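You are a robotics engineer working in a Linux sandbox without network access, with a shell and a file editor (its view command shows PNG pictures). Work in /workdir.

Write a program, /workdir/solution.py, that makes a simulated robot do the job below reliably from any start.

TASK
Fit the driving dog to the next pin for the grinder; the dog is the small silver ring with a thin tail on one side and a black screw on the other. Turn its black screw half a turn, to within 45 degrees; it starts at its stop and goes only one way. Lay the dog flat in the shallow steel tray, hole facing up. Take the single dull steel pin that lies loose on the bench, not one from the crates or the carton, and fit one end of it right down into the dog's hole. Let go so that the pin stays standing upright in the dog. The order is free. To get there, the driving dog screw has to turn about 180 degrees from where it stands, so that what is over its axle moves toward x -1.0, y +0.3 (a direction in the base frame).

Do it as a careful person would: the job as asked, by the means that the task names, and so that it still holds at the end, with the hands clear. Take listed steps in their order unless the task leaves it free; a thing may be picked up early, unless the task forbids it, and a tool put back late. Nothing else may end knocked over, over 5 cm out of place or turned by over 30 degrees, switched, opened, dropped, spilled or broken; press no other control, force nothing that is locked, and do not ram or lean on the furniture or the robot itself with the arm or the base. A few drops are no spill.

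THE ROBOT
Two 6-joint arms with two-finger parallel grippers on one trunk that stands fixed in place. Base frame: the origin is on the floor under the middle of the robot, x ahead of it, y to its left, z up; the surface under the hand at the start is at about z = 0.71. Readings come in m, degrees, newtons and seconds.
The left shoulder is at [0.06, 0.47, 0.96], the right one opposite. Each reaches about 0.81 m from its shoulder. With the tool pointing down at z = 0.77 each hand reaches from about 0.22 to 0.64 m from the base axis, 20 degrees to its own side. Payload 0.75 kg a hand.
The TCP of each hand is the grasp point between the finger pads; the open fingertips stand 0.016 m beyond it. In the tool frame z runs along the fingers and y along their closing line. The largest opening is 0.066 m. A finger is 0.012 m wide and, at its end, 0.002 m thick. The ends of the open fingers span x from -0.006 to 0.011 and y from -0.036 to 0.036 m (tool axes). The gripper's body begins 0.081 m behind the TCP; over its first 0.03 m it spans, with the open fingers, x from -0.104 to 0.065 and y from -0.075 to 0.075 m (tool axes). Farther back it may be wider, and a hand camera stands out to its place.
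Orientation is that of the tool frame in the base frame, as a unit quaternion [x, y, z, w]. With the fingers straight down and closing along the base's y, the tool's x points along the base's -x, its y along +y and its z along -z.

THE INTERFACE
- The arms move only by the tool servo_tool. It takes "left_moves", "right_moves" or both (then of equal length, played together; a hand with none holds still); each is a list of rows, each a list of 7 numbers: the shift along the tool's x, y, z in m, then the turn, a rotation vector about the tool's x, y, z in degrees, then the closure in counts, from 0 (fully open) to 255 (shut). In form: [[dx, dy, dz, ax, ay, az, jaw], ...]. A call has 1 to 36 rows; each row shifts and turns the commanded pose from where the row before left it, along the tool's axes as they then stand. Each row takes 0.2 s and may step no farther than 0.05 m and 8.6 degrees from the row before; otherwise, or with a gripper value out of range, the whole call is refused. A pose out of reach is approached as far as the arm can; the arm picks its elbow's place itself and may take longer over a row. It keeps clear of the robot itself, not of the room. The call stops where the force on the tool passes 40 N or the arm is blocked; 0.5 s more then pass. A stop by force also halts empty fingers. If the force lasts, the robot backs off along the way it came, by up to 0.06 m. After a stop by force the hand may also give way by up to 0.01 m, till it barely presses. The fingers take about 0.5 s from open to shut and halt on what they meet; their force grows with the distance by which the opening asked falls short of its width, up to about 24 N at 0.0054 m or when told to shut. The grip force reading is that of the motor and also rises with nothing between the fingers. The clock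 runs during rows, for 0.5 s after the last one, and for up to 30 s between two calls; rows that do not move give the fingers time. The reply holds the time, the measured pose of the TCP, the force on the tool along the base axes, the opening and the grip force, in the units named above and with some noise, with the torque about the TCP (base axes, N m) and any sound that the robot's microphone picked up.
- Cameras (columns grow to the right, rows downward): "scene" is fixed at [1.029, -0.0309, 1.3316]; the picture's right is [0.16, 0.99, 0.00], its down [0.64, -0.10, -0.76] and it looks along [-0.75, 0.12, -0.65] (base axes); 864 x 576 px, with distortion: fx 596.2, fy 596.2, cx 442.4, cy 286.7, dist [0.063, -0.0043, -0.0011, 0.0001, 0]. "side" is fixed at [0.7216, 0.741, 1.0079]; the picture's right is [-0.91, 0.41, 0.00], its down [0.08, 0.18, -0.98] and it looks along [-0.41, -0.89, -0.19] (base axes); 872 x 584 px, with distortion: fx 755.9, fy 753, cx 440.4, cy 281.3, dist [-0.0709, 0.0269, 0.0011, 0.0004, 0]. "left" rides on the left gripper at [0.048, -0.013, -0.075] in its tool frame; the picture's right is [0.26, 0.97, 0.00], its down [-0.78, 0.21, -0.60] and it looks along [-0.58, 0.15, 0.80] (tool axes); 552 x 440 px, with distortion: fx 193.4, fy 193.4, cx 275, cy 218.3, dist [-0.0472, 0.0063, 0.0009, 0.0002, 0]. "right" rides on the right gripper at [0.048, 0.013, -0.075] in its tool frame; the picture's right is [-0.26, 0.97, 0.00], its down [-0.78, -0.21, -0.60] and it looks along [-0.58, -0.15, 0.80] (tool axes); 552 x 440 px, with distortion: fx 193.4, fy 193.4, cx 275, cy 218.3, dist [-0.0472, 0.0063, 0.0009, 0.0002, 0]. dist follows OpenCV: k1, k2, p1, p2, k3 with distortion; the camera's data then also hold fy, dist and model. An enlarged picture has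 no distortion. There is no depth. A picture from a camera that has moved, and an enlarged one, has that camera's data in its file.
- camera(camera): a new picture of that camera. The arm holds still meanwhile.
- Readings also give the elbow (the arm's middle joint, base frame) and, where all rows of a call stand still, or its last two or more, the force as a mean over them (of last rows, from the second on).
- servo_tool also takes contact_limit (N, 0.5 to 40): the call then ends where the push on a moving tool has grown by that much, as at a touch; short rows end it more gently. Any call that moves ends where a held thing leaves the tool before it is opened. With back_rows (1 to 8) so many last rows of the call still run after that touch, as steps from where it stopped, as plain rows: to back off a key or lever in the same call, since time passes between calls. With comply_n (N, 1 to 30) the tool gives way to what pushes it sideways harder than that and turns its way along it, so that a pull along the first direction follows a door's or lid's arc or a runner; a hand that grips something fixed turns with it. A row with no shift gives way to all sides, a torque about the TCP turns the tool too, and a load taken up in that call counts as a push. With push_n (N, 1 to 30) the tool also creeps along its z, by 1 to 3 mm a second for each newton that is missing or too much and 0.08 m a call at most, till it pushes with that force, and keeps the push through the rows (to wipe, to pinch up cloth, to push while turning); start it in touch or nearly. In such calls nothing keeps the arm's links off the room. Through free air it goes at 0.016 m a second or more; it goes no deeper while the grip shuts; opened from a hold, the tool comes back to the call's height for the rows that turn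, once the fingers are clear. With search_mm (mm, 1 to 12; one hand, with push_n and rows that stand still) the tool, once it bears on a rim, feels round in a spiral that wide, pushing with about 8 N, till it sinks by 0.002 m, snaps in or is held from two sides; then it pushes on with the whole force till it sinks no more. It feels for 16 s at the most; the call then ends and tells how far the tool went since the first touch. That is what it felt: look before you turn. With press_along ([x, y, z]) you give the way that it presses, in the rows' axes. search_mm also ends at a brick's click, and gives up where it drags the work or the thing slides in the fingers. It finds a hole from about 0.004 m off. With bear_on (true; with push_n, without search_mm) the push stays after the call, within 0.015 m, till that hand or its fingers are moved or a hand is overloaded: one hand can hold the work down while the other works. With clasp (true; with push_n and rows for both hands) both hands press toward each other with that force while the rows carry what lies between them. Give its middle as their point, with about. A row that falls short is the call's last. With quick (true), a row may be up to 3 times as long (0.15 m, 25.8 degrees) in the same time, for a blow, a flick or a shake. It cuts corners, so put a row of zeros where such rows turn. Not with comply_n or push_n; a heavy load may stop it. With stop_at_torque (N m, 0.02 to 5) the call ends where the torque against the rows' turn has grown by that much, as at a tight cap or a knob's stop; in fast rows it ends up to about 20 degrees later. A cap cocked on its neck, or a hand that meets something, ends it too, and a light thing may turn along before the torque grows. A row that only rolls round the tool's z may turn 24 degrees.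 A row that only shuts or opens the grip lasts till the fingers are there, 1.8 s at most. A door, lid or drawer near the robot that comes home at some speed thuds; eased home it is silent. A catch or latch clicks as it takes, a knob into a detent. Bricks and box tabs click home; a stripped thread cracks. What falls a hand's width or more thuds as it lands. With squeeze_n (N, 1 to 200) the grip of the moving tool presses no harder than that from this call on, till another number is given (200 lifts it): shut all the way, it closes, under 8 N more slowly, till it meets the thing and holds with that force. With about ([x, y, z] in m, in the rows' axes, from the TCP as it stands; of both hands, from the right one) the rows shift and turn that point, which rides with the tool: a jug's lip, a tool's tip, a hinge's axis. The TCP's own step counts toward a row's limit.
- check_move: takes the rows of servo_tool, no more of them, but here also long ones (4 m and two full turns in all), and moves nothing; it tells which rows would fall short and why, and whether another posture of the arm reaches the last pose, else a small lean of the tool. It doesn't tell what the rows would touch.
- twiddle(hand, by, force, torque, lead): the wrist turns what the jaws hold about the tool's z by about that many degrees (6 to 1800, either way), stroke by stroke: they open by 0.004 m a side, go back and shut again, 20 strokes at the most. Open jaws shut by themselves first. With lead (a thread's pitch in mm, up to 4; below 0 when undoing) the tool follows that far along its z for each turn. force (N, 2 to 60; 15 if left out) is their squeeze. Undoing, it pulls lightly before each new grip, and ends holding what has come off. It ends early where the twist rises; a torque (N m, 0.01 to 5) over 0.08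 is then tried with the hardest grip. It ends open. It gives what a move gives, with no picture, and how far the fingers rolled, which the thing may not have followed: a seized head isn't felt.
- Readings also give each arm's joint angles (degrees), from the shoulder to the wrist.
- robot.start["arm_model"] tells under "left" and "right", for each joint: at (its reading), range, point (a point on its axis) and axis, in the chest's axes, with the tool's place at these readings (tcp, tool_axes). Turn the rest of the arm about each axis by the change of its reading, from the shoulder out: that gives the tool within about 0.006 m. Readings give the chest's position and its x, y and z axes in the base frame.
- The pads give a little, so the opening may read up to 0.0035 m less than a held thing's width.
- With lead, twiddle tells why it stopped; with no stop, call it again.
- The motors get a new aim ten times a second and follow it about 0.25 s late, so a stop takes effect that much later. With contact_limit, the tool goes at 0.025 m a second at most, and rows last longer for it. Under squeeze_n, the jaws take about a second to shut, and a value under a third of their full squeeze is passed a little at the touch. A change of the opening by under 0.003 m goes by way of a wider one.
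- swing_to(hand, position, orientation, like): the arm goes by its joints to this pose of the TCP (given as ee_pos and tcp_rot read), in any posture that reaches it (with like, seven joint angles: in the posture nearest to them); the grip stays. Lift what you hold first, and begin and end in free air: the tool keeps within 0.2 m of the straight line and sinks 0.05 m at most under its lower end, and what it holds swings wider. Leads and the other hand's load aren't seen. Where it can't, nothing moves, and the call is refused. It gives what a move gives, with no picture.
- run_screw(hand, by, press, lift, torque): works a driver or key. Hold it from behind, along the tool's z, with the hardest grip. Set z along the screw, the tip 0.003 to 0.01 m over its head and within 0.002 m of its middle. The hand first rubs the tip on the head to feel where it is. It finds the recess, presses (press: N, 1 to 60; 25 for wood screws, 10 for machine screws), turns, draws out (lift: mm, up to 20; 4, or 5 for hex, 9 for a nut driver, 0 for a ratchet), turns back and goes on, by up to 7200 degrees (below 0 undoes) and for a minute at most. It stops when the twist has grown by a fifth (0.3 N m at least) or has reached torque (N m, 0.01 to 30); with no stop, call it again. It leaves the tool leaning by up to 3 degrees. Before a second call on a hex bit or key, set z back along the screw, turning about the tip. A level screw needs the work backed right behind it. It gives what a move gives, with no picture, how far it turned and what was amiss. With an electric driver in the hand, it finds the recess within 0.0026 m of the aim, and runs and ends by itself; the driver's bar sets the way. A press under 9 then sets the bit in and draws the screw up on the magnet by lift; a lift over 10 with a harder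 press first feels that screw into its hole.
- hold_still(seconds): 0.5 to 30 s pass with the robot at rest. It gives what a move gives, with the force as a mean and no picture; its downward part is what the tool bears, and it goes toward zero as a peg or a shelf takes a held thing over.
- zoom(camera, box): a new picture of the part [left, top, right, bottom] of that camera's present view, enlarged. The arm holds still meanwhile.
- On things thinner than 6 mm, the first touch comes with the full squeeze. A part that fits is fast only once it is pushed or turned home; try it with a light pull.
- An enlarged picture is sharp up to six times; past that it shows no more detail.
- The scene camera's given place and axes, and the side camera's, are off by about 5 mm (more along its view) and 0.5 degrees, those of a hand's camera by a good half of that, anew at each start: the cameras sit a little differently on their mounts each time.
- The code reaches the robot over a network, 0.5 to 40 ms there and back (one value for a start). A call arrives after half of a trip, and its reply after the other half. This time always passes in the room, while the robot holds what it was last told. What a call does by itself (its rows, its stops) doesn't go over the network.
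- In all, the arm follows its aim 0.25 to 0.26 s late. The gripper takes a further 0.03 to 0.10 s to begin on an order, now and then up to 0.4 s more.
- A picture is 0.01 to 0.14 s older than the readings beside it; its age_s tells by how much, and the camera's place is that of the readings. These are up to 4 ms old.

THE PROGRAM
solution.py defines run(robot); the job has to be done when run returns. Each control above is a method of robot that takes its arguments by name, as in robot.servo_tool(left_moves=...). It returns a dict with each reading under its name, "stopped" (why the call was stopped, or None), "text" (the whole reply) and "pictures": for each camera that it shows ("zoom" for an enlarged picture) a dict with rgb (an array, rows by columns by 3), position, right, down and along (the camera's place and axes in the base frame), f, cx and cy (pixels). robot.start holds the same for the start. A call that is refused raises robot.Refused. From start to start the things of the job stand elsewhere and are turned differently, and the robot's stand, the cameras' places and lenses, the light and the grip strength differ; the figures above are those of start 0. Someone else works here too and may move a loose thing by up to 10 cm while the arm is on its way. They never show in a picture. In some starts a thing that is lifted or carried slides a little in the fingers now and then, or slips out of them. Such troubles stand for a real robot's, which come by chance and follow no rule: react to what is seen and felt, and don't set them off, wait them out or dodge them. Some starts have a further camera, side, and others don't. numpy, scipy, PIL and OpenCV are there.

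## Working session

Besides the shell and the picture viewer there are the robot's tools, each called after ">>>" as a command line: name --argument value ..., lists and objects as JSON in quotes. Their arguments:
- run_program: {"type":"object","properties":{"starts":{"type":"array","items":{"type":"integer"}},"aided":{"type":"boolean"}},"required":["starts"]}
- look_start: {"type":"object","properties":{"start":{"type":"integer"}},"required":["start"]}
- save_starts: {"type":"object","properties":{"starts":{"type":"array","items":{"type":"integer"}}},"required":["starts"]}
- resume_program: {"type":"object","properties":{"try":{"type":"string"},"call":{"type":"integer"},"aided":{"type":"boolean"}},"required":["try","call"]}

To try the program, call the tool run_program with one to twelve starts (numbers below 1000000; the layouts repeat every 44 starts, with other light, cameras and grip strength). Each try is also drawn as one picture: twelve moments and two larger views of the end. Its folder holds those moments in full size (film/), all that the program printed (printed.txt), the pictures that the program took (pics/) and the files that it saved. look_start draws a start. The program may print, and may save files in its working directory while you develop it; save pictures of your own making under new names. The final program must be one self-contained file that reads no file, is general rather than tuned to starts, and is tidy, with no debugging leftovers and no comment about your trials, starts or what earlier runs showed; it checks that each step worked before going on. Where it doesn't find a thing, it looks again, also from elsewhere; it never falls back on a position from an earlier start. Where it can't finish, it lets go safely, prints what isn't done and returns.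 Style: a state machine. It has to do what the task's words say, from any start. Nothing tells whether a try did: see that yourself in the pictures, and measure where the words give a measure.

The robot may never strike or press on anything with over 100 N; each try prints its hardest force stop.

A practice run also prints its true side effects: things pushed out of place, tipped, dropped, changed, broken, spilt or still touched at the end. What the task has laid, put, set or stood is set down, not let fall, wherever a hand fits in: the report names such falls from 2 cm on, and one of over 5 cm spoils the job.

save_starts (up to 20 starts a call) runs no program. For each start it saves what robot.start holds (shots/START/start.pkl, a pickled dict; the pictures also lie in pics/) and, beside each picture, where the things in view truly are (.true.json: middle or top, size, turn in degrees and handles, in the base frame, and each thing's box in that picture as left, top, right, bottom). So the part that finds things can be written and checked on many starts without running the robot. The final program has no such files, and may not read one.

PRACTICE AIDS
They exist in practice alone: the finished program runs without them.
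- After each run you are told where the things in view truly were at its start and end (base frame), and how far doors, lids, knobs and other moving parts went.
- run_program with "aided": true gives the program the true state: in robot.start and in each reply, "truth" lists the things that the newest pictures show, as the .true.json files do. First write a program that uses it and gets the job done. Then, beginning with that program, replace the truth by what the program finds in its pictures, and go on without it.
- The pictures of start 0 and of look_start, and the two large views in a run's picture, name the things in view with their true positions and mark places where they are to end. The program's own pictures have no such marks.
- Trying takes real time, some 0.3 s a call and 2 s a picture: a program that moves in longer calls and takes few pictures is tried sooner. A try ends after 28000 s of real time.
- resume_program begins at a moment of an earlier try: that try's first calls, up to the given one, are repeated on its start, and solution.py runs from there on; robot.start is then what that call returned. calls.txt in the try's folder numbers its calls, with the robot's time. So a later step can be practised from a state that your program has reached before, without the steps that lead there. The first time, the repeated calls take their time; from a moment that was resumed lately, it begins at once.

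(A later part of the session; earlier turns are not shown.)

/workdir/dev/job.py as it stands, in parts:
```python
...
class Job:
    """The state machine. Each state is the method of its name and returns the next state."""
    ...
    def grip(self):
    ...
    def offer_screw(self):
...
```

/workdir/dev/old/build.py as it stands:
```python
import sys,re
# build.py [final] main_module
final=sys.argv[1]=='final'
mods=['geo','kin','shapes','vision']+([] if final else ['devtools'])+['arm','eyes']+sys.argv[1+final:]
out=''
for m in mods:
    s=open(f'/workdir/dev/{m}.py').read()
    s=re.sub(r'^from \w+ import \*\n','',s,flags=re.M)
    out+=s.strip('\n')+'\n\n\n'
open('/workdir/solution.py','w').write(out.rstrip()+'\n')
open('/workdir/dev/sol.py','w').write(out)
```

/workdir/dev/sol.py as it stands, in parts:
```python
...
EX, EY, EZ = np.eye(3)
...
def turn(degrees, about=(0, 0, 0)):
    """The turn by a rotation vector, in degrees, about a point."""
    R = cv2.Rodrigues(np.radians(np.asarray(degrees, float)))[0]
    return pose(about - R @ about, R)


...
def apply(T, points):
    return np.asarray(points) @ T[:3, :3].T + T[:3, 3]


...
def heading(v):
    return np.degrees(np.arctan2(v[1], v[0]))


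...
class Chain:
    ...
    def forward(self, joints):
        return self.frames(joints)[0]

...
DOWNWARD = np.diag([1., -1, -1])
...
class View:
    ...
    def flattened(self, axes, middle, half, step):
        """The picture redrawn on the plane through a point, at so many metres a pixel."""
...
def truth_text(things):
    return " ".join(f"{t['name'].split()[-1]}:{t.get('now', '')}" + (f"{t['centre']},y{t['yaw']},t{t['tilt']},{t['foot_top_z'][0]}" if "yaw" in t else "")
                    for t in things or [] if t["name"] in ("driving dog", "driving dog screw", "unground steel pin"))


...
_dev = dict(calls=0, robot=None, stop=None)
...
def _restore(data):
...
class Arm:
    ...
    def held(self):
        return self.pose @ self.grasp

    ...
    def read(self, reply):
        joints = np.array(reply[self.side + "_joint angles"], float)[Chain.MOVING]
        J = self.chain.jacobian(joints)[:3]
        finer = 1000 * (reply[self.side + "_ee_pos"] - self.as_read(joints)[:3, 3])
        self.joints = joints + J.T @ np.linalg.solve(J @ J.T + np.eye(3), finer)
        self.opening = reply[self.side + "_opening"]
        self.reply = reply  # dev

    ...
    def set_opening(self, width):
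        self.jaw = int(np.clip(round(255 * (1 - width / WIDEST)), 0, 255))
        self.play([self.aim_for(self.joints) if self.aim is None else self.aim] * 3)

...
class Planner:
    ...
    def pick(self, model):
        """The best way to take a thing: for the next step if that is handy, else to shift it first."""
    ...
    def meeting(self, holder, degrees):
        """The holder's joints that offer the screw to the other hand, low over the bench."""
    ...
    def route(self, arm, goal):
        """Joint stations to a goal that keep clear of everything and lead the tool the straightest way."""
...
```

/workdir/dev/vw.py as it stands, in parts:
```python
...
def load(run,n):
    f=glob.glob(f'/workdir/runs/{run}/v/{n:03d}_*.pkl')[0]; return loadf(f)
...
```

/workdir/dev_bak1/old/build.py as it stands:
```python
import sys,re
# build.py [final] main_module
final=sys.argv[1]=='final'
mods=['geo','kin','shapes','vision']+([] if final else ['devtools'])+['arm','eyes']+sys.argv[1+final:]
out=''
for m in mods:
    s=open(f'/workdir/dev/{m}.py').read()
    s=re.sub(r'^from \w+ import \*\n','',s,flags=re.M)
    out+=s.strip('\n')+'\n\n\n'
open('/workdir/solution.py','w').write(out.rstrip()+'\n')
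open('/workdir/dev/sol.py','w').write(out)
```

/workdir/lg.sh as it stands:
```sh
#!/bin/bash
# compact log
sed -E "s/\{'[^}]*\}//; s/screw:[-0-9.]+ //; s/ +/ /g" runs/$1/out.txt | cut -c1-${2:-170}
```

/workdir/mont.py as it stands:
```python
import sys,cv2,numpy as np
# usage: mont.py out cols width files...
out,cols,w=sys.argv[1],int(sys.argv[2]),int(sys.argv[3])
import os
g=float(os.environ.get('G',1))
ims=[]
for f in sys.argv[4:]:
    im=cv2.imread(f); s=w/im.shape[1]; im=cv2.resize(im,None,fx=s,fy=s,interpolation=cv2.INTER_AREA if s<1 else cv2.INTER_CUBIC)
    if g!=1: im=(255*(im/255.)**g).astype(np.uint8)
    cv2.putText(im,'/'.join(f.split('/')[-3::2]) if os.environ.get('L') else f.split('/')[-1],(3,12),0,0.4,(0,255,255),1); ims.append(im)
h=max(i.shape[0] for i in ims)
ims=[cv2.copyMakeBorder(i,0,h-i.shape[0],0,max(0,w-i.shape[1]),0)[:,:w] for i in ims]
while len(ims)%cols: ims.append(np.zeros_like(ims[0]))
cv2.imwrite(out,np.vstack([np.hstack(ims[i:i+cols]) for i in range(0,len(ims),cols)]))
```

View /workdir/pics/a.png

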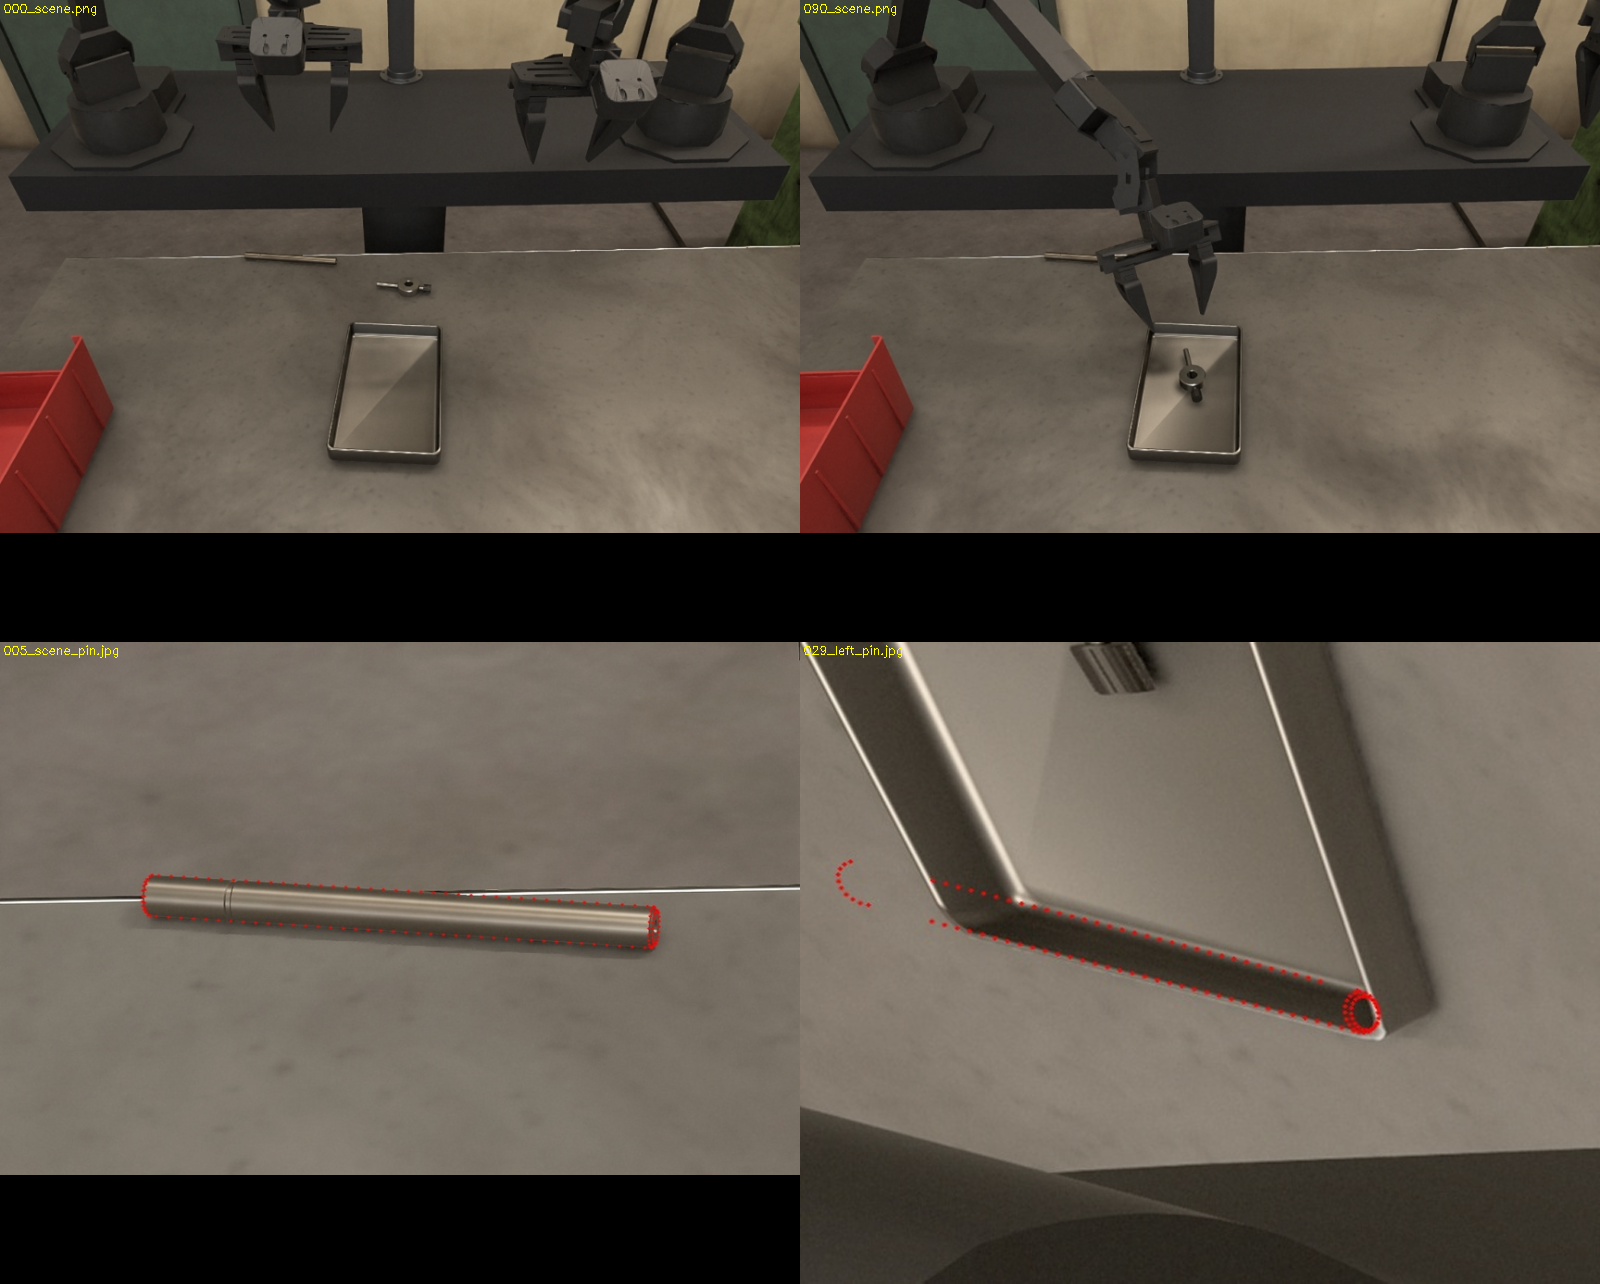

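```bash
cd /workdir; ./lg.sh 038_start10 170 | grep -v "sight\|travel\|candid" | sed -n 8,40p; cat dev/vw.py; sed -n 18,32p runs/038_start10/calls.txt | cut -c1-200
```

```text
 [6] left tray q=0.70 seen=0.96 off [ 3.7 -17.6 16.5 -4.1 2.3 3.5]
 [7] right tray q=0.77 seen=0.63 off [ -6.9 -7.3 -14.5 -1. 2.2 0.7]
== CHOOSE c=8 t=0 [0.0659, 0.0659] dog:[0.267, 0.034, 0.717],y76.0,t0,0.71 pin:[0.429, -0.178, 0.716],y-4.0,t0,0.71
== REACH c=8 t=0 [0.0659, 0.0659] dog:[0.267, 0.034, 0.717],y76.0,t0,0.71 pin:[0.429, -0.178, 0.716],y-4.0,t0,0.71
 pick right dog True 6.7 [ 52.84 37.01 101.14 -113.54 -33.12 72.62] [ 0.56 0.32 -0.77] [-3.35 -1.93 12.07]
 [8] right dog q=0.66 seen=1.00 off [19.4 0.9 4.6 0.4 -0.7 -0.7]
== GRIP c=14 t=32 [0.0659, 0.0659] dog:[0.267, 0.034, 0.717],y76.0,t0,0.71 pin:[0.429, -0.178, 0.716],y-4.0,t0,0.71
 [9] right dog q=0.68 seen=1.00 off [ 0.7 -0. 0.2 0. 0.2 0.1]
 at [ 0.61 0.37 -0.22 0.13 -0.01 0.03]
 [10] right dog q=0.75 seen=0.94 off [ 0. -0.9 0.4 -0.4 0.2 -0. ]
== CHOOSE c=21 t=43 [0.0659, 0.0331] dog:[0.268, 0.034, 0.759],y76.0,t1,0.752 pin:[0.429, -0.178, 0.716],y-4.0,t0,0.71
== OFFER_SCREW c=21 t=43 [0.0659, 0.0331] dog:[0.268, 0.034, 0.759],y76.0,t1,0.752 pin:[0.429, -0.178, 0.716],y-4.0,t0,0.71
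SETBACK OFFER_SCREW the right arm was stopped: stopped in row 16 (right hand): the held thing left the tool; the commanded pose is now the measured one
== RECOVER c=23 t=48 [0.0659, 0.0] dog:[0.317, 0.006, 0.717],y36.0,t180,0.71 pin:[0.429, -0.178, 0.716],y-4.0,t0,0.71
== SURVEY c=27 t=54 [0.0659, 0.0659] dog:[0.317, 0.006, 0.717],y36.0,t180,0.71 pin:[0.429, -0.178, 0.716],y-4.0,t0,0.71
 [11] scene dog q=0.77 seen=1.00 off [-1.8 0.5 -1.2 0. -0.3 -3.8]
== CHOOSE c=29 t=54 [0.0659, 0.0659] dog:[0.317, 0.006, 0.717],y36.0,t180,0.71 pin:[0.429, -0.178, 0.716],y-4.0,t0,0.71
== REACH c=29 t=54 [0.0659, 0.0659] dog:[0.317, 0.006, 0.717],y36.0,t180,0.71 pin:[0.429, -0.178, 0.716],y-4.0,t0,0.71
 pick right dog True 5.9 [ 67.45 33.39 100.24 -36.72 27.15 62.62] [ 0.5 0. -0.87] [-2.33 0. 12.48]
 [12] right dog q=0.74 seen=1.00 off [ 1.8 -2.3 -0.7 -0.4 -0. 0.4]
== GRIP c=32 t=63 [0.0659, 0.0659] dog:[0.317, 0.006, 0.717],y36.0,t180,0.71 pin:[0.429, -0.178, 0.716],y-4.0,t0,0.71
 [13] right dog q=0.64 seen=1.00 off [ 0.7 0.4 -0.2 -0. -0.1 0.1]
 at [-0.59 0.58 -0.51 0.09 0.13 -0.04]
 [14] right dog q=0.78 seen=0.93 off [ 1.2 -0.2 0.7 -0. -0.3 0. ]
== CHOOSE c=39 t=74 [0.0659, 0.0328] dog:[0.318, 0.006, 0.758],y37.0,t180,0.751 pin:[0.429, -0.178, 0.716],y-4.0,t0,0.71
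== OFFER_SCREW c=39 t=74 [0.0659, 0.0328] dog:[0.318, 0.006, 0.758],y37.0,t180,0.751 pin:[0.429, -0.178, 0.716],y-4.0,t0,0.71
 [15] right dog q=0.75 seen=0.93 off [ 0. 0.1 -0. -0.1 -0. -0.1]
 meeting [358.93 -0.49 757.87] [0. 0.91 0.42]
== TURN_SCREW c=42 t=82 [0.0659, 0.0328] dog:[0.353, -0.017, 0.75],y90.0,t155,0.729 pin:[0.429, -0.178, 0.716],y-4.0,t0,0.71
 [16] left dog q=0.71 seen=0.92 off [ 0.5 0.5 1.2 -0.1 0.6 0.7]
 [17] left dog q=0.69 seen=0.92 off [-0. -0.1 0.6 0. -0.2 0.1]
 [18] left dog q=0.49 seen=0.89 off [0.1 0.2 0.8 0.2 0.1 0. ]
 [19] left dog q=0.52 seen=0.88 off [-0.4 0.2 0.4 -0.2 -0. -0. ]
from sol import *
import pickle,glob,sys
def load(run,n):
    f=glob.glob(f'/workdir/runs/{run}/v/{n:03d}_*.pkl')[0]; return loadf(f)
def loadf(f):
    d=pickle.load(open(f,'rb'))
    v=View(cv2.imdecode(d['png'],1).astype(np.float32),d['frame'],d['focus'],d['centre'],d['lens'],[Solid(p) for p in d['screens']])
    return v,d['guess'],Fit(*d['fit'])
def crop(v,T,pts,size=500,mar=8):
    P=v.project(apply(T,pts));c=(P.min(0)+P.max(0))/2;h=(P.max(0)-P.min(0)).max()/2+mar
    s=size/2/h;M=np.float32([[s,0,size/2-s*c[0]],[0,s,size/2-s*c[1]]])
    return (255*(np.clip(cv2.warpAffine(v.image,M,(size,size),flags=cv2.INTER_CUBIC),0,255)[...,::-1]/255)**.7).astype(np.uint8)
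18 39.1 s servo_tool
19 40.5 s servo_tool
20 42.6 s servo_tool
21 42.6 s zoom
22 44.1 s swing_to
23 47.9 s servo_tool
24 48.6 s swing_to
25 49.9 s servo_tool
26 52.0 s servo_tool
27 53.6 s servo_tool
28 53.6 s camera
29 55.7 s zoom
30 57.8 s swing_to
31 63.3 s servo_tool
32 63.3 s zoom
```

```bash
cd /workdir/dev; cat > t20.py <<'E'
from vw import *
def top(v,T,step=0.00012):
    axes=T[:3,:3]@DOWNWARD
    f=v.flattened(axes,apply(T,(-0.005,0,0.007)),(0.048,0.024),step)
    im=f.image; lo,hi=np.percentile(im,(0.5,99.5))
    return (255*np.clip((im[...,::-1]-lo)/(hi-lo),0,1)**.7).astype(np.uint8)
ims=[]
for run,n in eval(sys.argv[1]):
    v,g,f=load(run,n); im=top(v,f.pose); cv2.putText(im,f'{run} {n}',(3,14),0,.5,(0,255,255),1); ims.append(im)
cv2.imwrite('/workdir/pics/a.png',np.vstack([np.hstack(ims[i:i+2]) for i in range(0,len(ims),2)]))
E
python3 t20.py "[('038_start10',n) for n in (8,12,9,13,10,14)]"
```

```text
(no output)
```

View /workdir/pics/a.png

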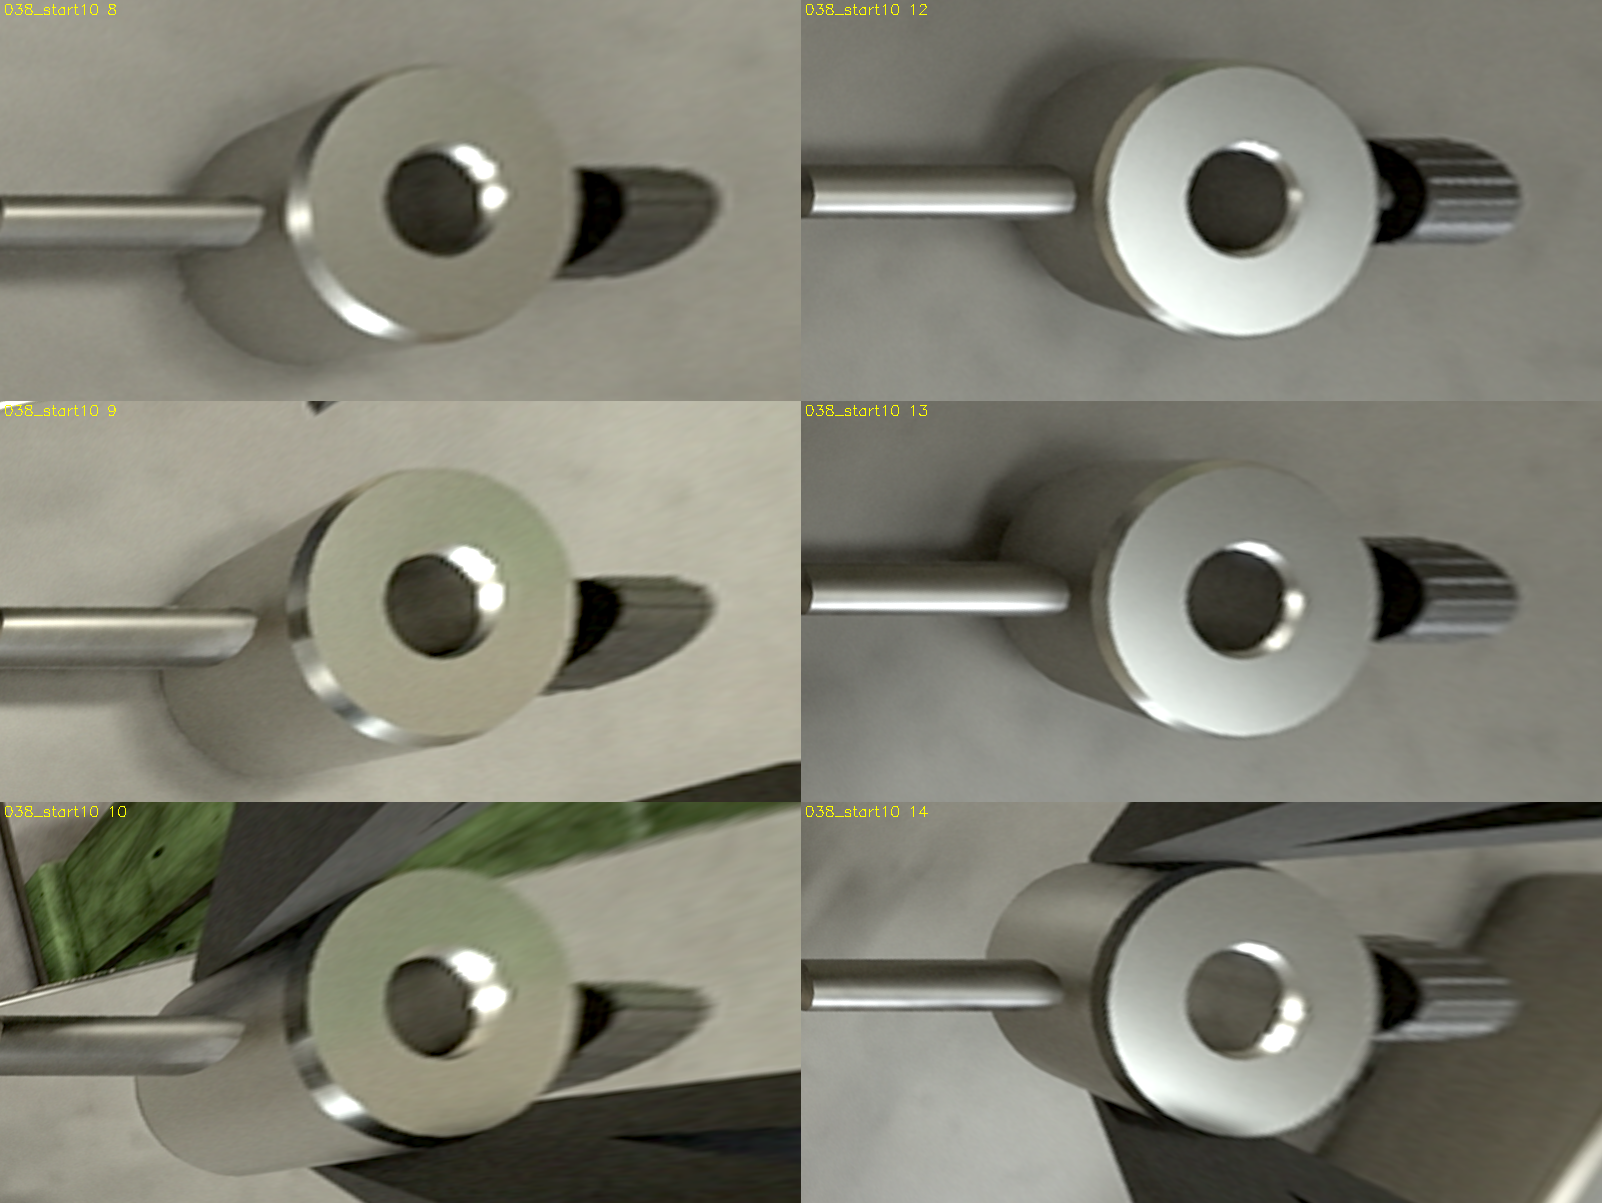

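```bash
cd /workdir/dev; cat > exp10.py <<'E'
from job import *
def experiment(job, state):
    arm = job.holder
    r = arm.robot.servo_tool(**{arm.side + "_moves": [[0, 0, 0, 0, 0, 0, 255]], "squeeze_n": SQ})
    print(r[arm.side + "_opening"], r[arm.side + "_grasp_force"])
    try:
        job.offer_screw()
    except Setback as e:
        print(e)
    print(arm.held[:3, 3], heading(arm.held[:3, 0]), arm.opening, truth_text(arm.reply.get("truth"))[:70])
SQ = 7
E
ls ../runs/038_start10/ck | head -12 | tr '\n' ' '; python3 build.py exp=exp10 ck=/workdir/runs/038_start10/ck/0021_OFFER_SCREW.pkl
```

```text
0000_PREPARE.pkl 0002_SURVEY.pkl 0008_CHOOSE.pkl 0008_REACH.pkl 0014_GRIP.pkl 0021_CHOOSE.pkl 0021_OFFER_SCREW.pkl 0023_RECOVER.pkl 0027_SURVEY.pkl 0029_CHOOSE.pkl 0029_REACH.pkl 0032_GRIP.pkl 
```

>>> resume_program --try "038_start10" --call 21 --aided true

```text
start 10: the program ran to its end; ended at 49 s after 3 calls; force stops 0; side effects: dog tipped; driving dog was let fall 3 cm into its place; picture: runs/039_start10/film.png
truly, at the start (base frame, m): driving dog screw middle [0.278, 0.078, 0.717], turned to 0.0 degrees (shut 0.0, open 450.0); driving dog middle [0.267, 0.034, 0.717], turned 76.0 degrees; steel tray top [0.519, 0.03, 0.713], turned 91.0 degrees; unground steel pin middle [0.429, -0.178, 0.716], turned -4.0 degrees; driving dog bore top [0.271, 0.05, 0.71], turned 56.0 degrees; steel tray middle [0.519, 0.03, 0.722], turned 91.0 degrees; supplies drawer middle [0.415, 0.35, 0.607], slid to 0.0 (shut 0.0, open 0.3); tool drawer middle [0.415, -0.15, 0.607], slid to 0.0 (shut 0.0, open 0.3); ground steel pin middle [0.677, 0.654, 0.822], turned -173.0 degrees
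truly, at the end (base frame, m): driving dog screw middle [0.343, 0.041, 0.717], turned to 0.1 degrees (shut 0.0, open 450.0); driving dog middle [0.316, 0.005, 0.717], turned 53.0 degrees; steel tray top [0.519, 0.03, 0.713], turned 91.0 degrees; unground steel pin middle [0.429, -0.178, 0.716], turned -4.0 degrees; driving dog bore top [0.326, 0.018, 0.724], turned 73.0 degrees; steel tray middle [0.519, 0.03, 0.722], turned 91.0 degrees; tool drawer middle [0.415, -0.15, 0.607], slid to 0.0 (shut 0.0, open 0.3); supplies drawer middle [0.415, 0.35, 0.607], slid to 0.0 (shut 0.0, open 0.3); rubber stamp middle [0.75, -0.07, 0.749], turned 90.0 degrees; ground steel pin middle [0.677, 0.654, 0.822], turned -173.0 degrees; grey pin crate middle [0.668, 0.689, 0.858], turned 97.0 degrees; ground steel pin middle [0.676, 0.666, 0.822], turned -173.0 degrees; ground steel pin middle [0.672, 0.678, 0.822], turned -173.0 degrees; ground steel pin middle [0.673, 0.697, 0.832], turned 7.0 degrees; ground steel pin middle [0.673, 0.691, 0.822], turned -173.0 degrees; ground steel pin middle [0.671, 0.709, 0.832], turned 7.0 degrees
truly, parts that move: driving dog screw turns from 0 (shut) to 450 (open) degrees: 0 at the start, 0 to 0.1 on the way, 0.1 at the end; supplies drawer slides from 0 (shut) to 300 (open) mm: 0 at the start, 0 to 0 on the way, 0 at the end; tool drawer slides from 0 (shut) to 300 (open) mm: 0 at the start, 0 to 0 on the way, 0 at the end
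0.0335 8.0
the right arm was stopped: stopped in row 17 (right hand): the held thing left the tool; the commanded pose is now the measured one
[0.36 0.   0.76] 89.65315872592643 0.0169 screw:0.1 dog:[0.316, 0.005, 0.717],y53.0,t180,0.71 pin:[0.429, -0.178
```

```bash
cd /workdir/dev; cat > ck.py <<'E'
import sol
from sol import *
class R:
    Refused=KeyError; start={}
sol._dev['robot']=R()
def restore(path):
    return sol._restore(open('/workdir/runs/'+path,'rb').read())[0]
E
cat > t21.py <<'E'
from ck import *
J=restore('038_start10/ck/0021_OFFER_SCREW.pkl'); a=J.holder
m=J.planner.meeting(a,180)
for q in J.planner.route(a,m.joints):
    T=a.chain.forward(q)@a.grasp
    print(q.round(),(1000*T[:3,3]).round(),'yaw %.0f pitch %.0f roll %.0f'%(heading(T[:3,0]),np.degrees(np.arcsin(T[2,0])),np.degrees(np.arctan2(T[2,1],T[2,2]))))
E
python3 t21.py; grep -l "left the tool" /workdir/runs/*/printed.txt
```

```text
[  56.   44.   90. -116.  -31.   79.] [278.  48. 759.] yaw 76 pitch 0 roll -0
[  56.   45.   90. -115.  -32.   77.] [281.  47. 759.] yaw 77 pitch 0 roll -0
[  55.   45.   90. -114.  -33.   75.] [285.  44. 759.] yaw 78 pitch 1 roll 0
[  53.   45.   90. -113.  -35.   71.] [291.  41. 759.] yaw 79 pitch 2 roll 1
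[  52.   46.   89. -111.  -37.   67.] [298.  36. 759.] yaw 81 pitch 4 roll 1
[  50.   47.   89. -109.  -40.   62.] [306.  32. 759.] yaw 82 pitch 6 roll 2
[  48.   47.   89. -106.  -42.   57.] [314.  27. 759.] yaw 84 pitch 8 roll 2
[  46.   48.   88. -104.  -45.   52.] [323.  22. 759.] yaw 85 pitch 11 roll 2
[  44.   50.   88. -102.  -48.   47.] [331.  17. 759.] yaw 86 pitch 14 roll 2
[  42.   51.   87. -100.  -50.   43.] [339.  12. 760.] yaw 87 pitch 17 roll 2
[ 41.  52.  87. -98. -52.  39.] [346.   8. 760.] yaw 88 pitch 19 roll 2
[ 40.  52.  87. -96. -54.  35.] [352.   5. 760.] yaw 89 pitch 22 roll 1
[ 39.  53.  86. -95. -55.  33.] [356.   2. 760.] yaw 90 pitch 23 roll 0
[ 38.  54.  86. -94. -56.  31.] [359.   1. 760.] yaw 90 pitch 25 roll 0
[ 38.  54.  86. -94. -56.  31.] [360.  -0. 760.] yaw 90 pitch 25 roll 0
/workdir/runs/025_start7/printed.txt
/workdir/runs/036_start0/printed.txt
/workdir/runs/038_start10/printed.txt
/workdir/runs/039_start10/printed.txt
```

```bash
cd /workdir; for r in 025_start7 036_start0; do echo "## $r"; ./lg.sh $r 200 | grep -B7 -A2 "left the tool" | grep -v "sight" | cut -c1-150; done; python3 mont.py pics/a.png 4 400 runs/039_start10/film/*.png; ls runs/039_start10/film
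```

```text
## 025_start7
== GRIP t=44 [0.066, 0.064] dog:[0.368, 0.065, 0.717],y-19.0,t0,0.71 pin:[0.382, -0.183, 0.716],y44.0,t0,0.71
 [14] right dog q=0.80 seen=1.00 off [ 0.1 0.1 0.4 0. -0.1 0.1]
 at [-0.33 0.31 -0.8 0.05 -0.01 -0.05]
 [15] right dog q=0.77 seen=0.93 off [-0. -0.7 0.2 -0. -0.2 -0.2]
== CHOOSE t=58 [0.066, 0.033] dog:[0.367, 0.064, 0.752],y-19.0,t0,0.745 pin:[0.382, -0.183, 0.716],y44.0,t0,0.71
== OFFER_SCREW t=58 [0.066, 0.033] dog:[0.367, 0.064, 0.752],y-19.0,t0,0.745 pin:[0.382, -0.183, 0.716],y44.0,t0,0.71
SETBACK the right arm was stopped: stopped in row 36 (right hand): the held thing left the tool; the commanded pose is now the measured one
== RECOVER t=67 [0.066, 0.0] dog:[0.352, 0.008, 0.717],y48.0,t180,0.71 pin:[0.382, -0.183, 0.716],y44.0,t0,0.71
== SURVEY t=73 [0.066, 0.066] dog:[0.352, 0.008, 0.717],y48.0,t180,0.71 pin:[0.382, -0.183, 0.716],y44.0,t0,0.71
--
 turned 134.7 0.0112 0.0328 dog:[0.36, -0.015, 0.754],y88.0,t155,0.733 pin:[0.382, -0.183, 0.716],y44.0,t0,0.71
 turned 180.1 0.0112 0.0328 dog:[0.36, -0.015, 0.754],y88.0,t155,0.734 pin:[0.382, -0.183, 0.716],y44.0,t0,0.71
== CHOOSE t=158 [0.066, 0.0328] dog:[0.36, -0.015, 0.755],y88.0,t155,0.734 pin:[0.382, -0.183, 0.716],y44.0,t0,0.71
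== LAY_DOG t=158 [0.066, 0.0328] dog:[0.36, -0.015, 0.755],y88.0,t155,0.734 pin:[0.382, -0.183, 0.716],y44.0,t0,0.71
 travel left [10. 5. 85. 0. 85. 0.] miss [ 0.09 0.4 -0.19 0.09 0.31 -0.2 ]
 [26] right dog q=0.72 seen=0.91 off [-0. 0.2 -0. 0. 0.1 -0.3]
 berth [-52.5 0. -15. ] -45.00000000000001
SETBACK the right arm was stopped: stopped in row 14 (right hand): the held thing left the tool; the commanded pose is now the measured one
== RECOVER t=174 [0.066, 0.0] dog:[0.409, -0.039, 0.717],y71.0,t180,0.71 pin:[0.382, -0.183, 0.716],y44.0,t0,0.71
== SURVEY t=180 [0.066, 0.066] dog:[0.409, -0.039, 0.717],y71.0,t180,0.71 pin:[0.382, -0.183, 0.716],y44.0,t0,0.71
## 036_start0
 travel left [ 71.63 55.87 54.67 -25.92 82.9 120.81] miss [ 0.03 -0.82 0.76 0.05 -0.4 0.29]
 [9] left dog q=0.65 seen=1.00 off [-0.6 1.7 -4.4 -0.7 -0. 0. ]
== GRIP c=14 t=34 [0.066, 0.066] dog:[0.337, 0.018, 0.717],y73.0,t0,0.71 pin:[0.289, -0.187, 0.716],y-151.0,t0,0.71
 [10] left dog q=0.75 seen=1.00 off [-0. 0.2 0.3 -0.3 -0.2 -0.1]
 at [ 0.45 -0.22 0.05 -0.08 0.1 0.22]
SETBACK the left arm was stopped: stopped in row 8 (left hand): the held thing left the tool; the commanded pose is now the measured one
== RECOVER c=22 t=49 [0.0, 0.066] dog:[0.338, 0.019, 0.717],y77.0,t0,0.71 pin:[0.289, -0.187, 0.716],y-151.0,t0,0.71
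== SURVEY c=26 t=54 [0.066, 0.066] dog:[0.338, 0.019, 0.717],y77.0,t0,0.71 pin:[0.289, -0.187, 0.716],y-151.0,t0,0.71
00_0s.png
01_7s.png
02_7s.png
03_15s.png
04_22s.png
05_31s.png
06_31s.png
07_36s.png
08_43s.png
09_49s.png
10_49s.png
11_49s.png
```

```bash
cd /workdir/dev; sed -i 's/^SQ = .*/SQ = 3/' exp10.py; python3 build.py exp=exp10 ck=/workdir/runs/038_start10/ck/0021_OFFER_SCREW.pkl
```

```text
(no output)
```

>>> resume_program --try "038_start10" --call 21 --aided true

```text
start 10: the program ran to its end; ended at 49 s after 3 calls; force stops 0; side effects: dog tipped; dog doesn't lie flat; picture: runs/040_start10/film.png
truly, at the start (base frame, m): driving dog screw middle [0.278, 0.078, 0.717], turned to 0.0 degrees (shut 0.0, open 450.0); driving dog middle [0.267, 0.034, 0.717], turned 76.0 degrees; steel tray top [0.519, 0.03, 0.713], turned 91.0 degrees; unground steel pin middle [0.429, -0.178, 0.716], turned -4.0 degrees; driving dog bore top [0.271, 0.05, 0.71], turned 56.0 degrees; steel tray middle [0.519, 0.03, 0.722], turned 91.0 degrees; supplies drawer middle [0.415, 0.35, 0.607], slid to 0.0 (shut 0.0, open 0.3); tool drawer middle [0.415, -0.15, 0.607], slid to 0.0 (shut 0.0, open 0.3); ground steel pin middle [0.677, 0.654, 0.822], turned -173.0 degrees
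truly, at the end (base frame, m): driving dog screw middle [0.356, 0.053, 0.718], turned to 0.0 degrees (shut 0.0, open 450.0); driving dog middle [0.334, 0.016, 0.732], turned 59.0 degrees; steel tray top [0.519, 0.03, 0.713], turned 91.0 degrees; unground steel pin middle [0.429, -0.178, 0.716], turned -4.0 degrees; driving dog bore top [0.336, 0.033, 0.727], turned 59.0 degrees; steel tray middle [0.519, 0.03, 0.722], turned 91.0 degrees; tool drawer middle [0.415, -0.15, 0.607], slid to 0.0 (shut 0.0, open 0.3); supplies drawer middle [0.415, 0.35, 0.607], slid to 0.0 (shut 0.0, open 0.3); rubber stamp middle [0.75, -0.07, 0.749], turned 90.0 degrees; ground steel pin middle [0.677, 0.654, 0.822], turned -173.0 degrees; grey pin crate middle [0.668, 0.689, 0.858], turned 97.0 degrees; ground steel pin middle [0.676, 0.666, 0.822], turned -173.0 degrees; ground steel pin middle [0.672, 0.678, 0.822], turned -173.0 degrees; ground steel pin middle [0.673, 0.697, 0.832], turned 7.0 degrees; ground steel pin middle [0.673, 0.691, 0.822], turned -173.0 degrees; ground steel pin middle [0.671, 0.709, 0.832], turned 7.0 degrees
truly, parts that move: driving dog screw turns from 0 (shut) to 450 (open) degrees: 0 at the start, 0 to 0 on the way, 0 at the end; supplies drawer slides from 0 (shut) to 300 (open) mm: 0 at the start, 0 to 0 on the way, 0 at the end; tool drawer slides from 0 (shut) to 300 (open) mm: 0 at the start, 0 to 0 on the way, 0 at the end
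0.0335 5.2
the right arm was stopped: stopped in row 17 (right hand): the held thing left the tool; the commanded pose is now the measured one
[0.36 0.   0.76] 89.91421109566718 0.0148 screw:0.0 dog:[0.334, 0.016, 0.732],y59.0,t90,0.706 pin:[0.429, -0.178
```

```bash
cd /workdir/dev; cat > exp10.py <<'E'
from job import *
def experiment(job, state):
    arm = job.holder
    arm.set_opening(0.0333)
    print(arm.opening, arm.reply[arm.side + "_grasp_force"], truth_text(arm.reply.get("truth"))[:70])
    try:
        job.offer_screw()
    except Setback as e:
        print(e)
    print(arm.held[:3, 3], heading(arm.held[:3, 0]), arm.opening, truth_text(arm.reply.get("truth"))[:70])
E
python3 build.py exp=exp10 ck=/workdir/runs/038_start10/ck/0021_OFFER_SCREW.pkl
```

```text
(no output)
```

>>> resume_program --try "038_start10" --call 21 --aided true

```text
start 10: the program ran to its end; ended at 49 s after 4 calls; force stops 0; side effects: none; picture: runs/041_start10/film.png
truly, at the start (base frame, m): driving dog screw middle [0.278, 0.078, 0.717], turned to 0.0 degrees (shut 0.0, open 450.0); driving dog middle [0.267, 0.034, 0.717], turned 76.0 degrees; steel tray top [0.519, 0.03, 0.713], turned 91.0 degrees; unground steel pin middle [0.429, -0.178, 0.716], turned -4.0 degrees; driving dog bore top [0.271, 0.05, 0.71], turned 56.0 degrees; steel tray middle [0.519, 0.03, 0.722], turned 91.0 degrees; supplies drawer middle [0.415, 0.35, 0.607], slid to 0.0 (shut 0.0, open 0.3); tool drawer middle [0.415, -0.15, 0.607], slid to 0.0 (shut 0.0, open 0.3); ground steel pin middle [0.677, 0.654, 0.822], turned -173.0 degrees
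truly, at the end (base frame, m): driving dog screw middle [0.278, 0.077, 0.717], turned to 0.0 degrees (shut 0.0, open 450.0); driving dog middle [0.267, 0.034, 0.717], turned 76.0 degrees; steel tray top [0.519, 0.03, 0.713], turned 91.0 degrees; unground steel pin middle [0.429, -0.178, 0.716], turned -4.0 degrees; driving dog bore top [0.271, 0.05, 0.71], turned 56.0 degrees; steel tray middle [0.519, 0.03, 0.722], turned 91.0 degrees; tool drawer middle [0.415, -0.15, 0.607], slid to 0.0 (shut 0.0, open 0.3); supplies drawer middle [0.415, 0.35, 0.607], slid to 0.0 (shut 0.0, open 0.3); rubber stamp middle [0.75, -0.07, 0.749], turned 90.0 degrees; ground steel pin middle [0.677, 0.654, 0.822], turned -173.0 degrees; grey pin crate middle [0.668, 0.689, 0.858], turned 97.0 degrees; ground steel pin middle [0.676, 0.666, 0.822], turned -173.0 degrees; ground steel pin middle [0.672, 0.678, 0.822], turned -173.0 degrees; ground steel pin middle [0.673, 0.697, 0.832], turned 7.0 degrees; ground steel pin middle [0.673, 0.691, 0.822], turned -173.0 degrees; ground steel pin middle [0.671, 0.709, 0.832], turned 7.0 degrees
truly, parts that move: driving dog screw turns from 0 (shut) to 450 (open) degrees: 0 at the start, 0 to 0 on the way, 0 at the end; supplies drawer slides from 0 (shut) to 300 (open) mm: 0 at the start, 0 to 0 on the way, 0 at the end; tool drawer slides from 0 (shut) to 300 (open) mm: 0 at the start, 0 to 0 on the way, 0 at the end
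0.0338 0.0 screw:0.0 dog:[0.267, 0.034, 0.717],y76.0,t0,0.71 pin:[0.429, -0.178, 
[0.36 0.   0.76] 89.95982313186754 0.0338 screw:0.0 dog:[0.267, 0.034, 0.717],y76.0,t0,0.71 pin:[0.429, -0.178,
```

```bash
cd /workdir/dev; cat > exp10.py <<'E'
from job import *
def seize(self, arm, model):
    arm.set_opening(model.WIDTH - BITE)
    del self.world.resting[model]
    arm.load = model
    print(arm.opening, arm.reply[arm.side + "_grasp_force"])
def experiment(job, state):
    Job.seize = seize
    arm = job.pick.arm
    try:
        job.grip()
        print(arm.opening, truth_text(arm.reply.get("truth"))[:60])
        job.offer_screw()
    except Setback as e:
        print(str(e)[26:90])
    print(arm.opening, truth_text(arm.reply.get("truth"))[:60])
BITE = 0.002
E
python3 build.py exp=exp10 ck=/workdir/runs/038_start10/ck/0014_GRIP.pkl
```

```text
(no output)
```

>>> resume_program --try "038_start10" --call 14 --aided true

```text
start 10: the program ran to its end; ended at 51 s after 11 calls; force stops 0; side effects: dog is still touched; dog doesn't lie flat; picture: runs/042_start10/film.png
truly, at the start (base frame, m): driving dog screw middle [0.278, 0.078, 0.717], turned to 0.0 degrees (shut 0.0, open 450.0); driving dog middle [0.267, 0.034, 0.717], turned 76.0 degrees; steel tray top [0.519, 0.03, 0.713], turned 91.0 degrees; unground steel pin middle [0.429, -0.178, 0.716], turned -4.0 degrees; driving dog bore top [0.271, 0.05, 0.71], turned 56.0 degrees; steel tray middle [0.519, 0.03, 0.722], turned 91.0 degrees; supplies drawer middle [0.415, 0.35, 0.607], slid to 0.0 (shut 0.0, open 0.3); tool drawer middle [0.415, -0.15, 0.607], slid to 0.0 (shut 0.0, open 0.3); ground steel pin middle [0.677, 0.654, 0.822], turned -173.0 degrees
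truly, at the end (base frame, m): driving dog screw middle [0.304, 0.025, 0.771], turned to 0.0 degrees (shut 0.0, open 450.0); driving dog middle [0.29, -0.013, 0.752], turned 70.0 degrees; steel tray top [0.519, 0.03, 0.713], turned 91.0 degrees; unground steel pin middle [0.429, -0.178, 0.716], turned -4.0 degrees; driving dog bore top [0.296, 0.003, 0.753], turned 48.0 degrees; steel tray middle [0.519, 0.03, 0.722], turned 91.0 degrees; tool drawer middle [0.415, -0.15, 0.607], slid to 0.0 (shut 0.0, open 0.3); ground steel pin middle [0.677, 0.654, 0.822], turned -173.0 degrees; supplies drawer middle [0.415, 0.35, 0.607], slid to 0.0 (shut 0.0, open 0.3); grey pin crate middle [0.668, 0.689, 0.858], turned 97.0 degrees; ground steel pin middle [0.676, 0.666, 0.822], turned -173.0 degrees; ground steel pin middle [0.672, 0.678, 0.822], turned -173.0 degrees; ground steel pin middle [0.673, 0.697, 0.832], turned 7.0 degrees; ground steel pin middle [0.673, 0.691, 0.822], turned -173.0 degrees; ground steel pin middle [0.671, 0.709, 0.832], turned 7.0 degrees; ground steel pin middle [0.668, 0.721, 0.832], turned -173.0 degrees
truly, parts that move: driving dog screw turns from 0 (shut) to 450 (open) degrees: 0 at the start, 0 to 0 on the way, 0 at the end; supplies drawer slides from 0 (shut) to 300 (open) mm: 0 at the start, 0 to 0 on the way, 0 at the end; tool drawer slides from 0 (shut) to 300 (open) mm: 0 at the start, 0 to 0 on the way, 0 at the end
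0.0335 4.5
0.0335 screw:0.0 dog:[0.268, 0.034, 0.758],y76.0,t0,0.751 pin:[0.42
0.0335 screw:0.0 dog:[0.29, -0.013, 0.752],y70.0,t25,0.732 pin:[0.4
```

```bash
cd /workdir/dev; sed -i 's/        job.offer_screw()/        job.travel(arm, np.array([38., 54, 86, -94, -56, 31]))/' exp10.py
python3 build.py exp=exp10 ck=/workdir/runs/038_start10/ck/0014_GRIP.pkl
```

```text
(no output)
```

>>> resume_program --try "038_start10" --call 14 --aided true

```text
start 10: the program ran to its end; ended at 48 s after 9 calls; force stops 0; side effects: dog is still touched; dog doesn't lie flat; picture: runs/043_start10/film.png
truly, at the start (base frame, m): driving dog screw middle [0.278, 0.078, 0.717], turned to 0.0 degrees (shut 0.0, open 450.0); driving dog middle [0.267, 0.034, 0.717], turned 76.0 degrees; steel tray top [0.519, 0.03, 0.713], turned 91.0 degrees; unground steel pin middle [0.429, -0.178, 0.716], turned -4.0 degrees; driving dog bore top [0.271, 0.05, 0.71], turned 56.0 degrees; steel tray middle [0.519, 0.03, 0.722], turned 91.0 degrees; supplies drawer middle [0.415, 0.35, 0.607], slid to 0.0 (shut 0.0, open 0.3); tool drawer middle [0.415, -0.15, 0.607], slid to 0.0 (shut 0.0, open 0.3); ground steel pin middle [0.677, 0.654, 0.822], turned -173.0 degrees
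truly, at the end (base frame, m): driving dog screw middle [0.36, 0.026, 0.768], turned to 0.0 degrees (shut 0.0, open 450.0); driving dog middle [0.358, -0.015, 0.749], turned 87.0 degrees; steel tray top [0.519, 0.03, 0.713], turned 91.0 degrees; unground steel pin middle [0.429, -0.178, 0.716], turned -4.0 degrees; driving dog bore top [0.358, 0.003, 0.75], turned 65.0 degrees; steel tray middle [0.519, 0.03, 0.722], turned 91.0 degrees; tool drawer middle [0.415, -0.15, 0.607], slid to 0.0 (shut 0.0, open 0.3); supplies drawer middle [0.415, 0.35, 0.607], slid to 0.0 (shut 0.0, open 0.3); rubber stamp middle [0.75, -0.07, 0.749], turned 90.0 degrees; ground steel pin middle [0.677, 0.654, 0.822], turned -173.0 degrees; grey pin crate middle [0.668, 0.689, 0.858], turned 97.0 degrees; ground steel pin middle [0.676, 0.666, 0.822], turned -173.0 degrees; ground steel pin middle [0.672, 0.678, 0.822], turned -173.0 degrees; ground steel pin middle [0.673, 0.697, 0.832], turned 7.0 degrees; ground steel pin middle [0.673, 0.691, 0.822], turned -173.0 degrees; index card middle [0.74, -0.21, 0.711], turned -90.0 degrees
truly, parts that move: driving dog screw turns from 0 (shut) to 450 (open) degrees: 0 at the start, 0 to 0 on the way, 0 at the end; supplies drawer slides from 0 (shut) to 300 (open) mm: 0 at the start, 0 to 0 on the way, 0 at the end; tool drawer slides from 0 (shut) to 300 (open) mm: 0 at the start, 0 to 0 on the way, 0 at the end
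0.0335 5.1
0.0335 screw:0.0 dog:[0.266, 0.033, 0.759],y76.0,t0,0.752 pin:[0.42
0.0335 screw:0.0 dog:[0.358, -0.015, 0.749],y87.0,t25,0.728 pin:[0.
```

```bash
cd /workdir/dev; cat > t22.py <<'E'
from vw import *
def end(v,T,step=0.00005):
    axes=(T@turn(-90*EY)@turn(90*EZ))[:3,:3]
    f=v.flattened(axes,apply(T,(0.034,0,0.0)),(0.013,0.013),step)
    im=f.image; lo,hi=np.percentile(im[130:390,130:390],(0.5,97))
    return (255*np.clip((im[...,::-1]-lo)/(hi-lo),0,1)**.7).astype(np.uint8)
ims=[]
for run,n in eval(sys.argv[1]):
    v,g,f=load(run,n); im=end(v,f.pose); cv2.putText(im,f'{run} {n}',(3,14),0,.5,(0,255,255),1); ims.append(im)
cv2.imwrite('/workdir/pics/a.png',np.vstack([np.hstack(ims[i:i+3]) for i in range(0,len(ims),3)]))
E
python3 t22.py "[('038_start10',n) for n in (17,18,19)]+[('038_start12',n) for n in (16,17,18)]"
```

```text
(no output)
```

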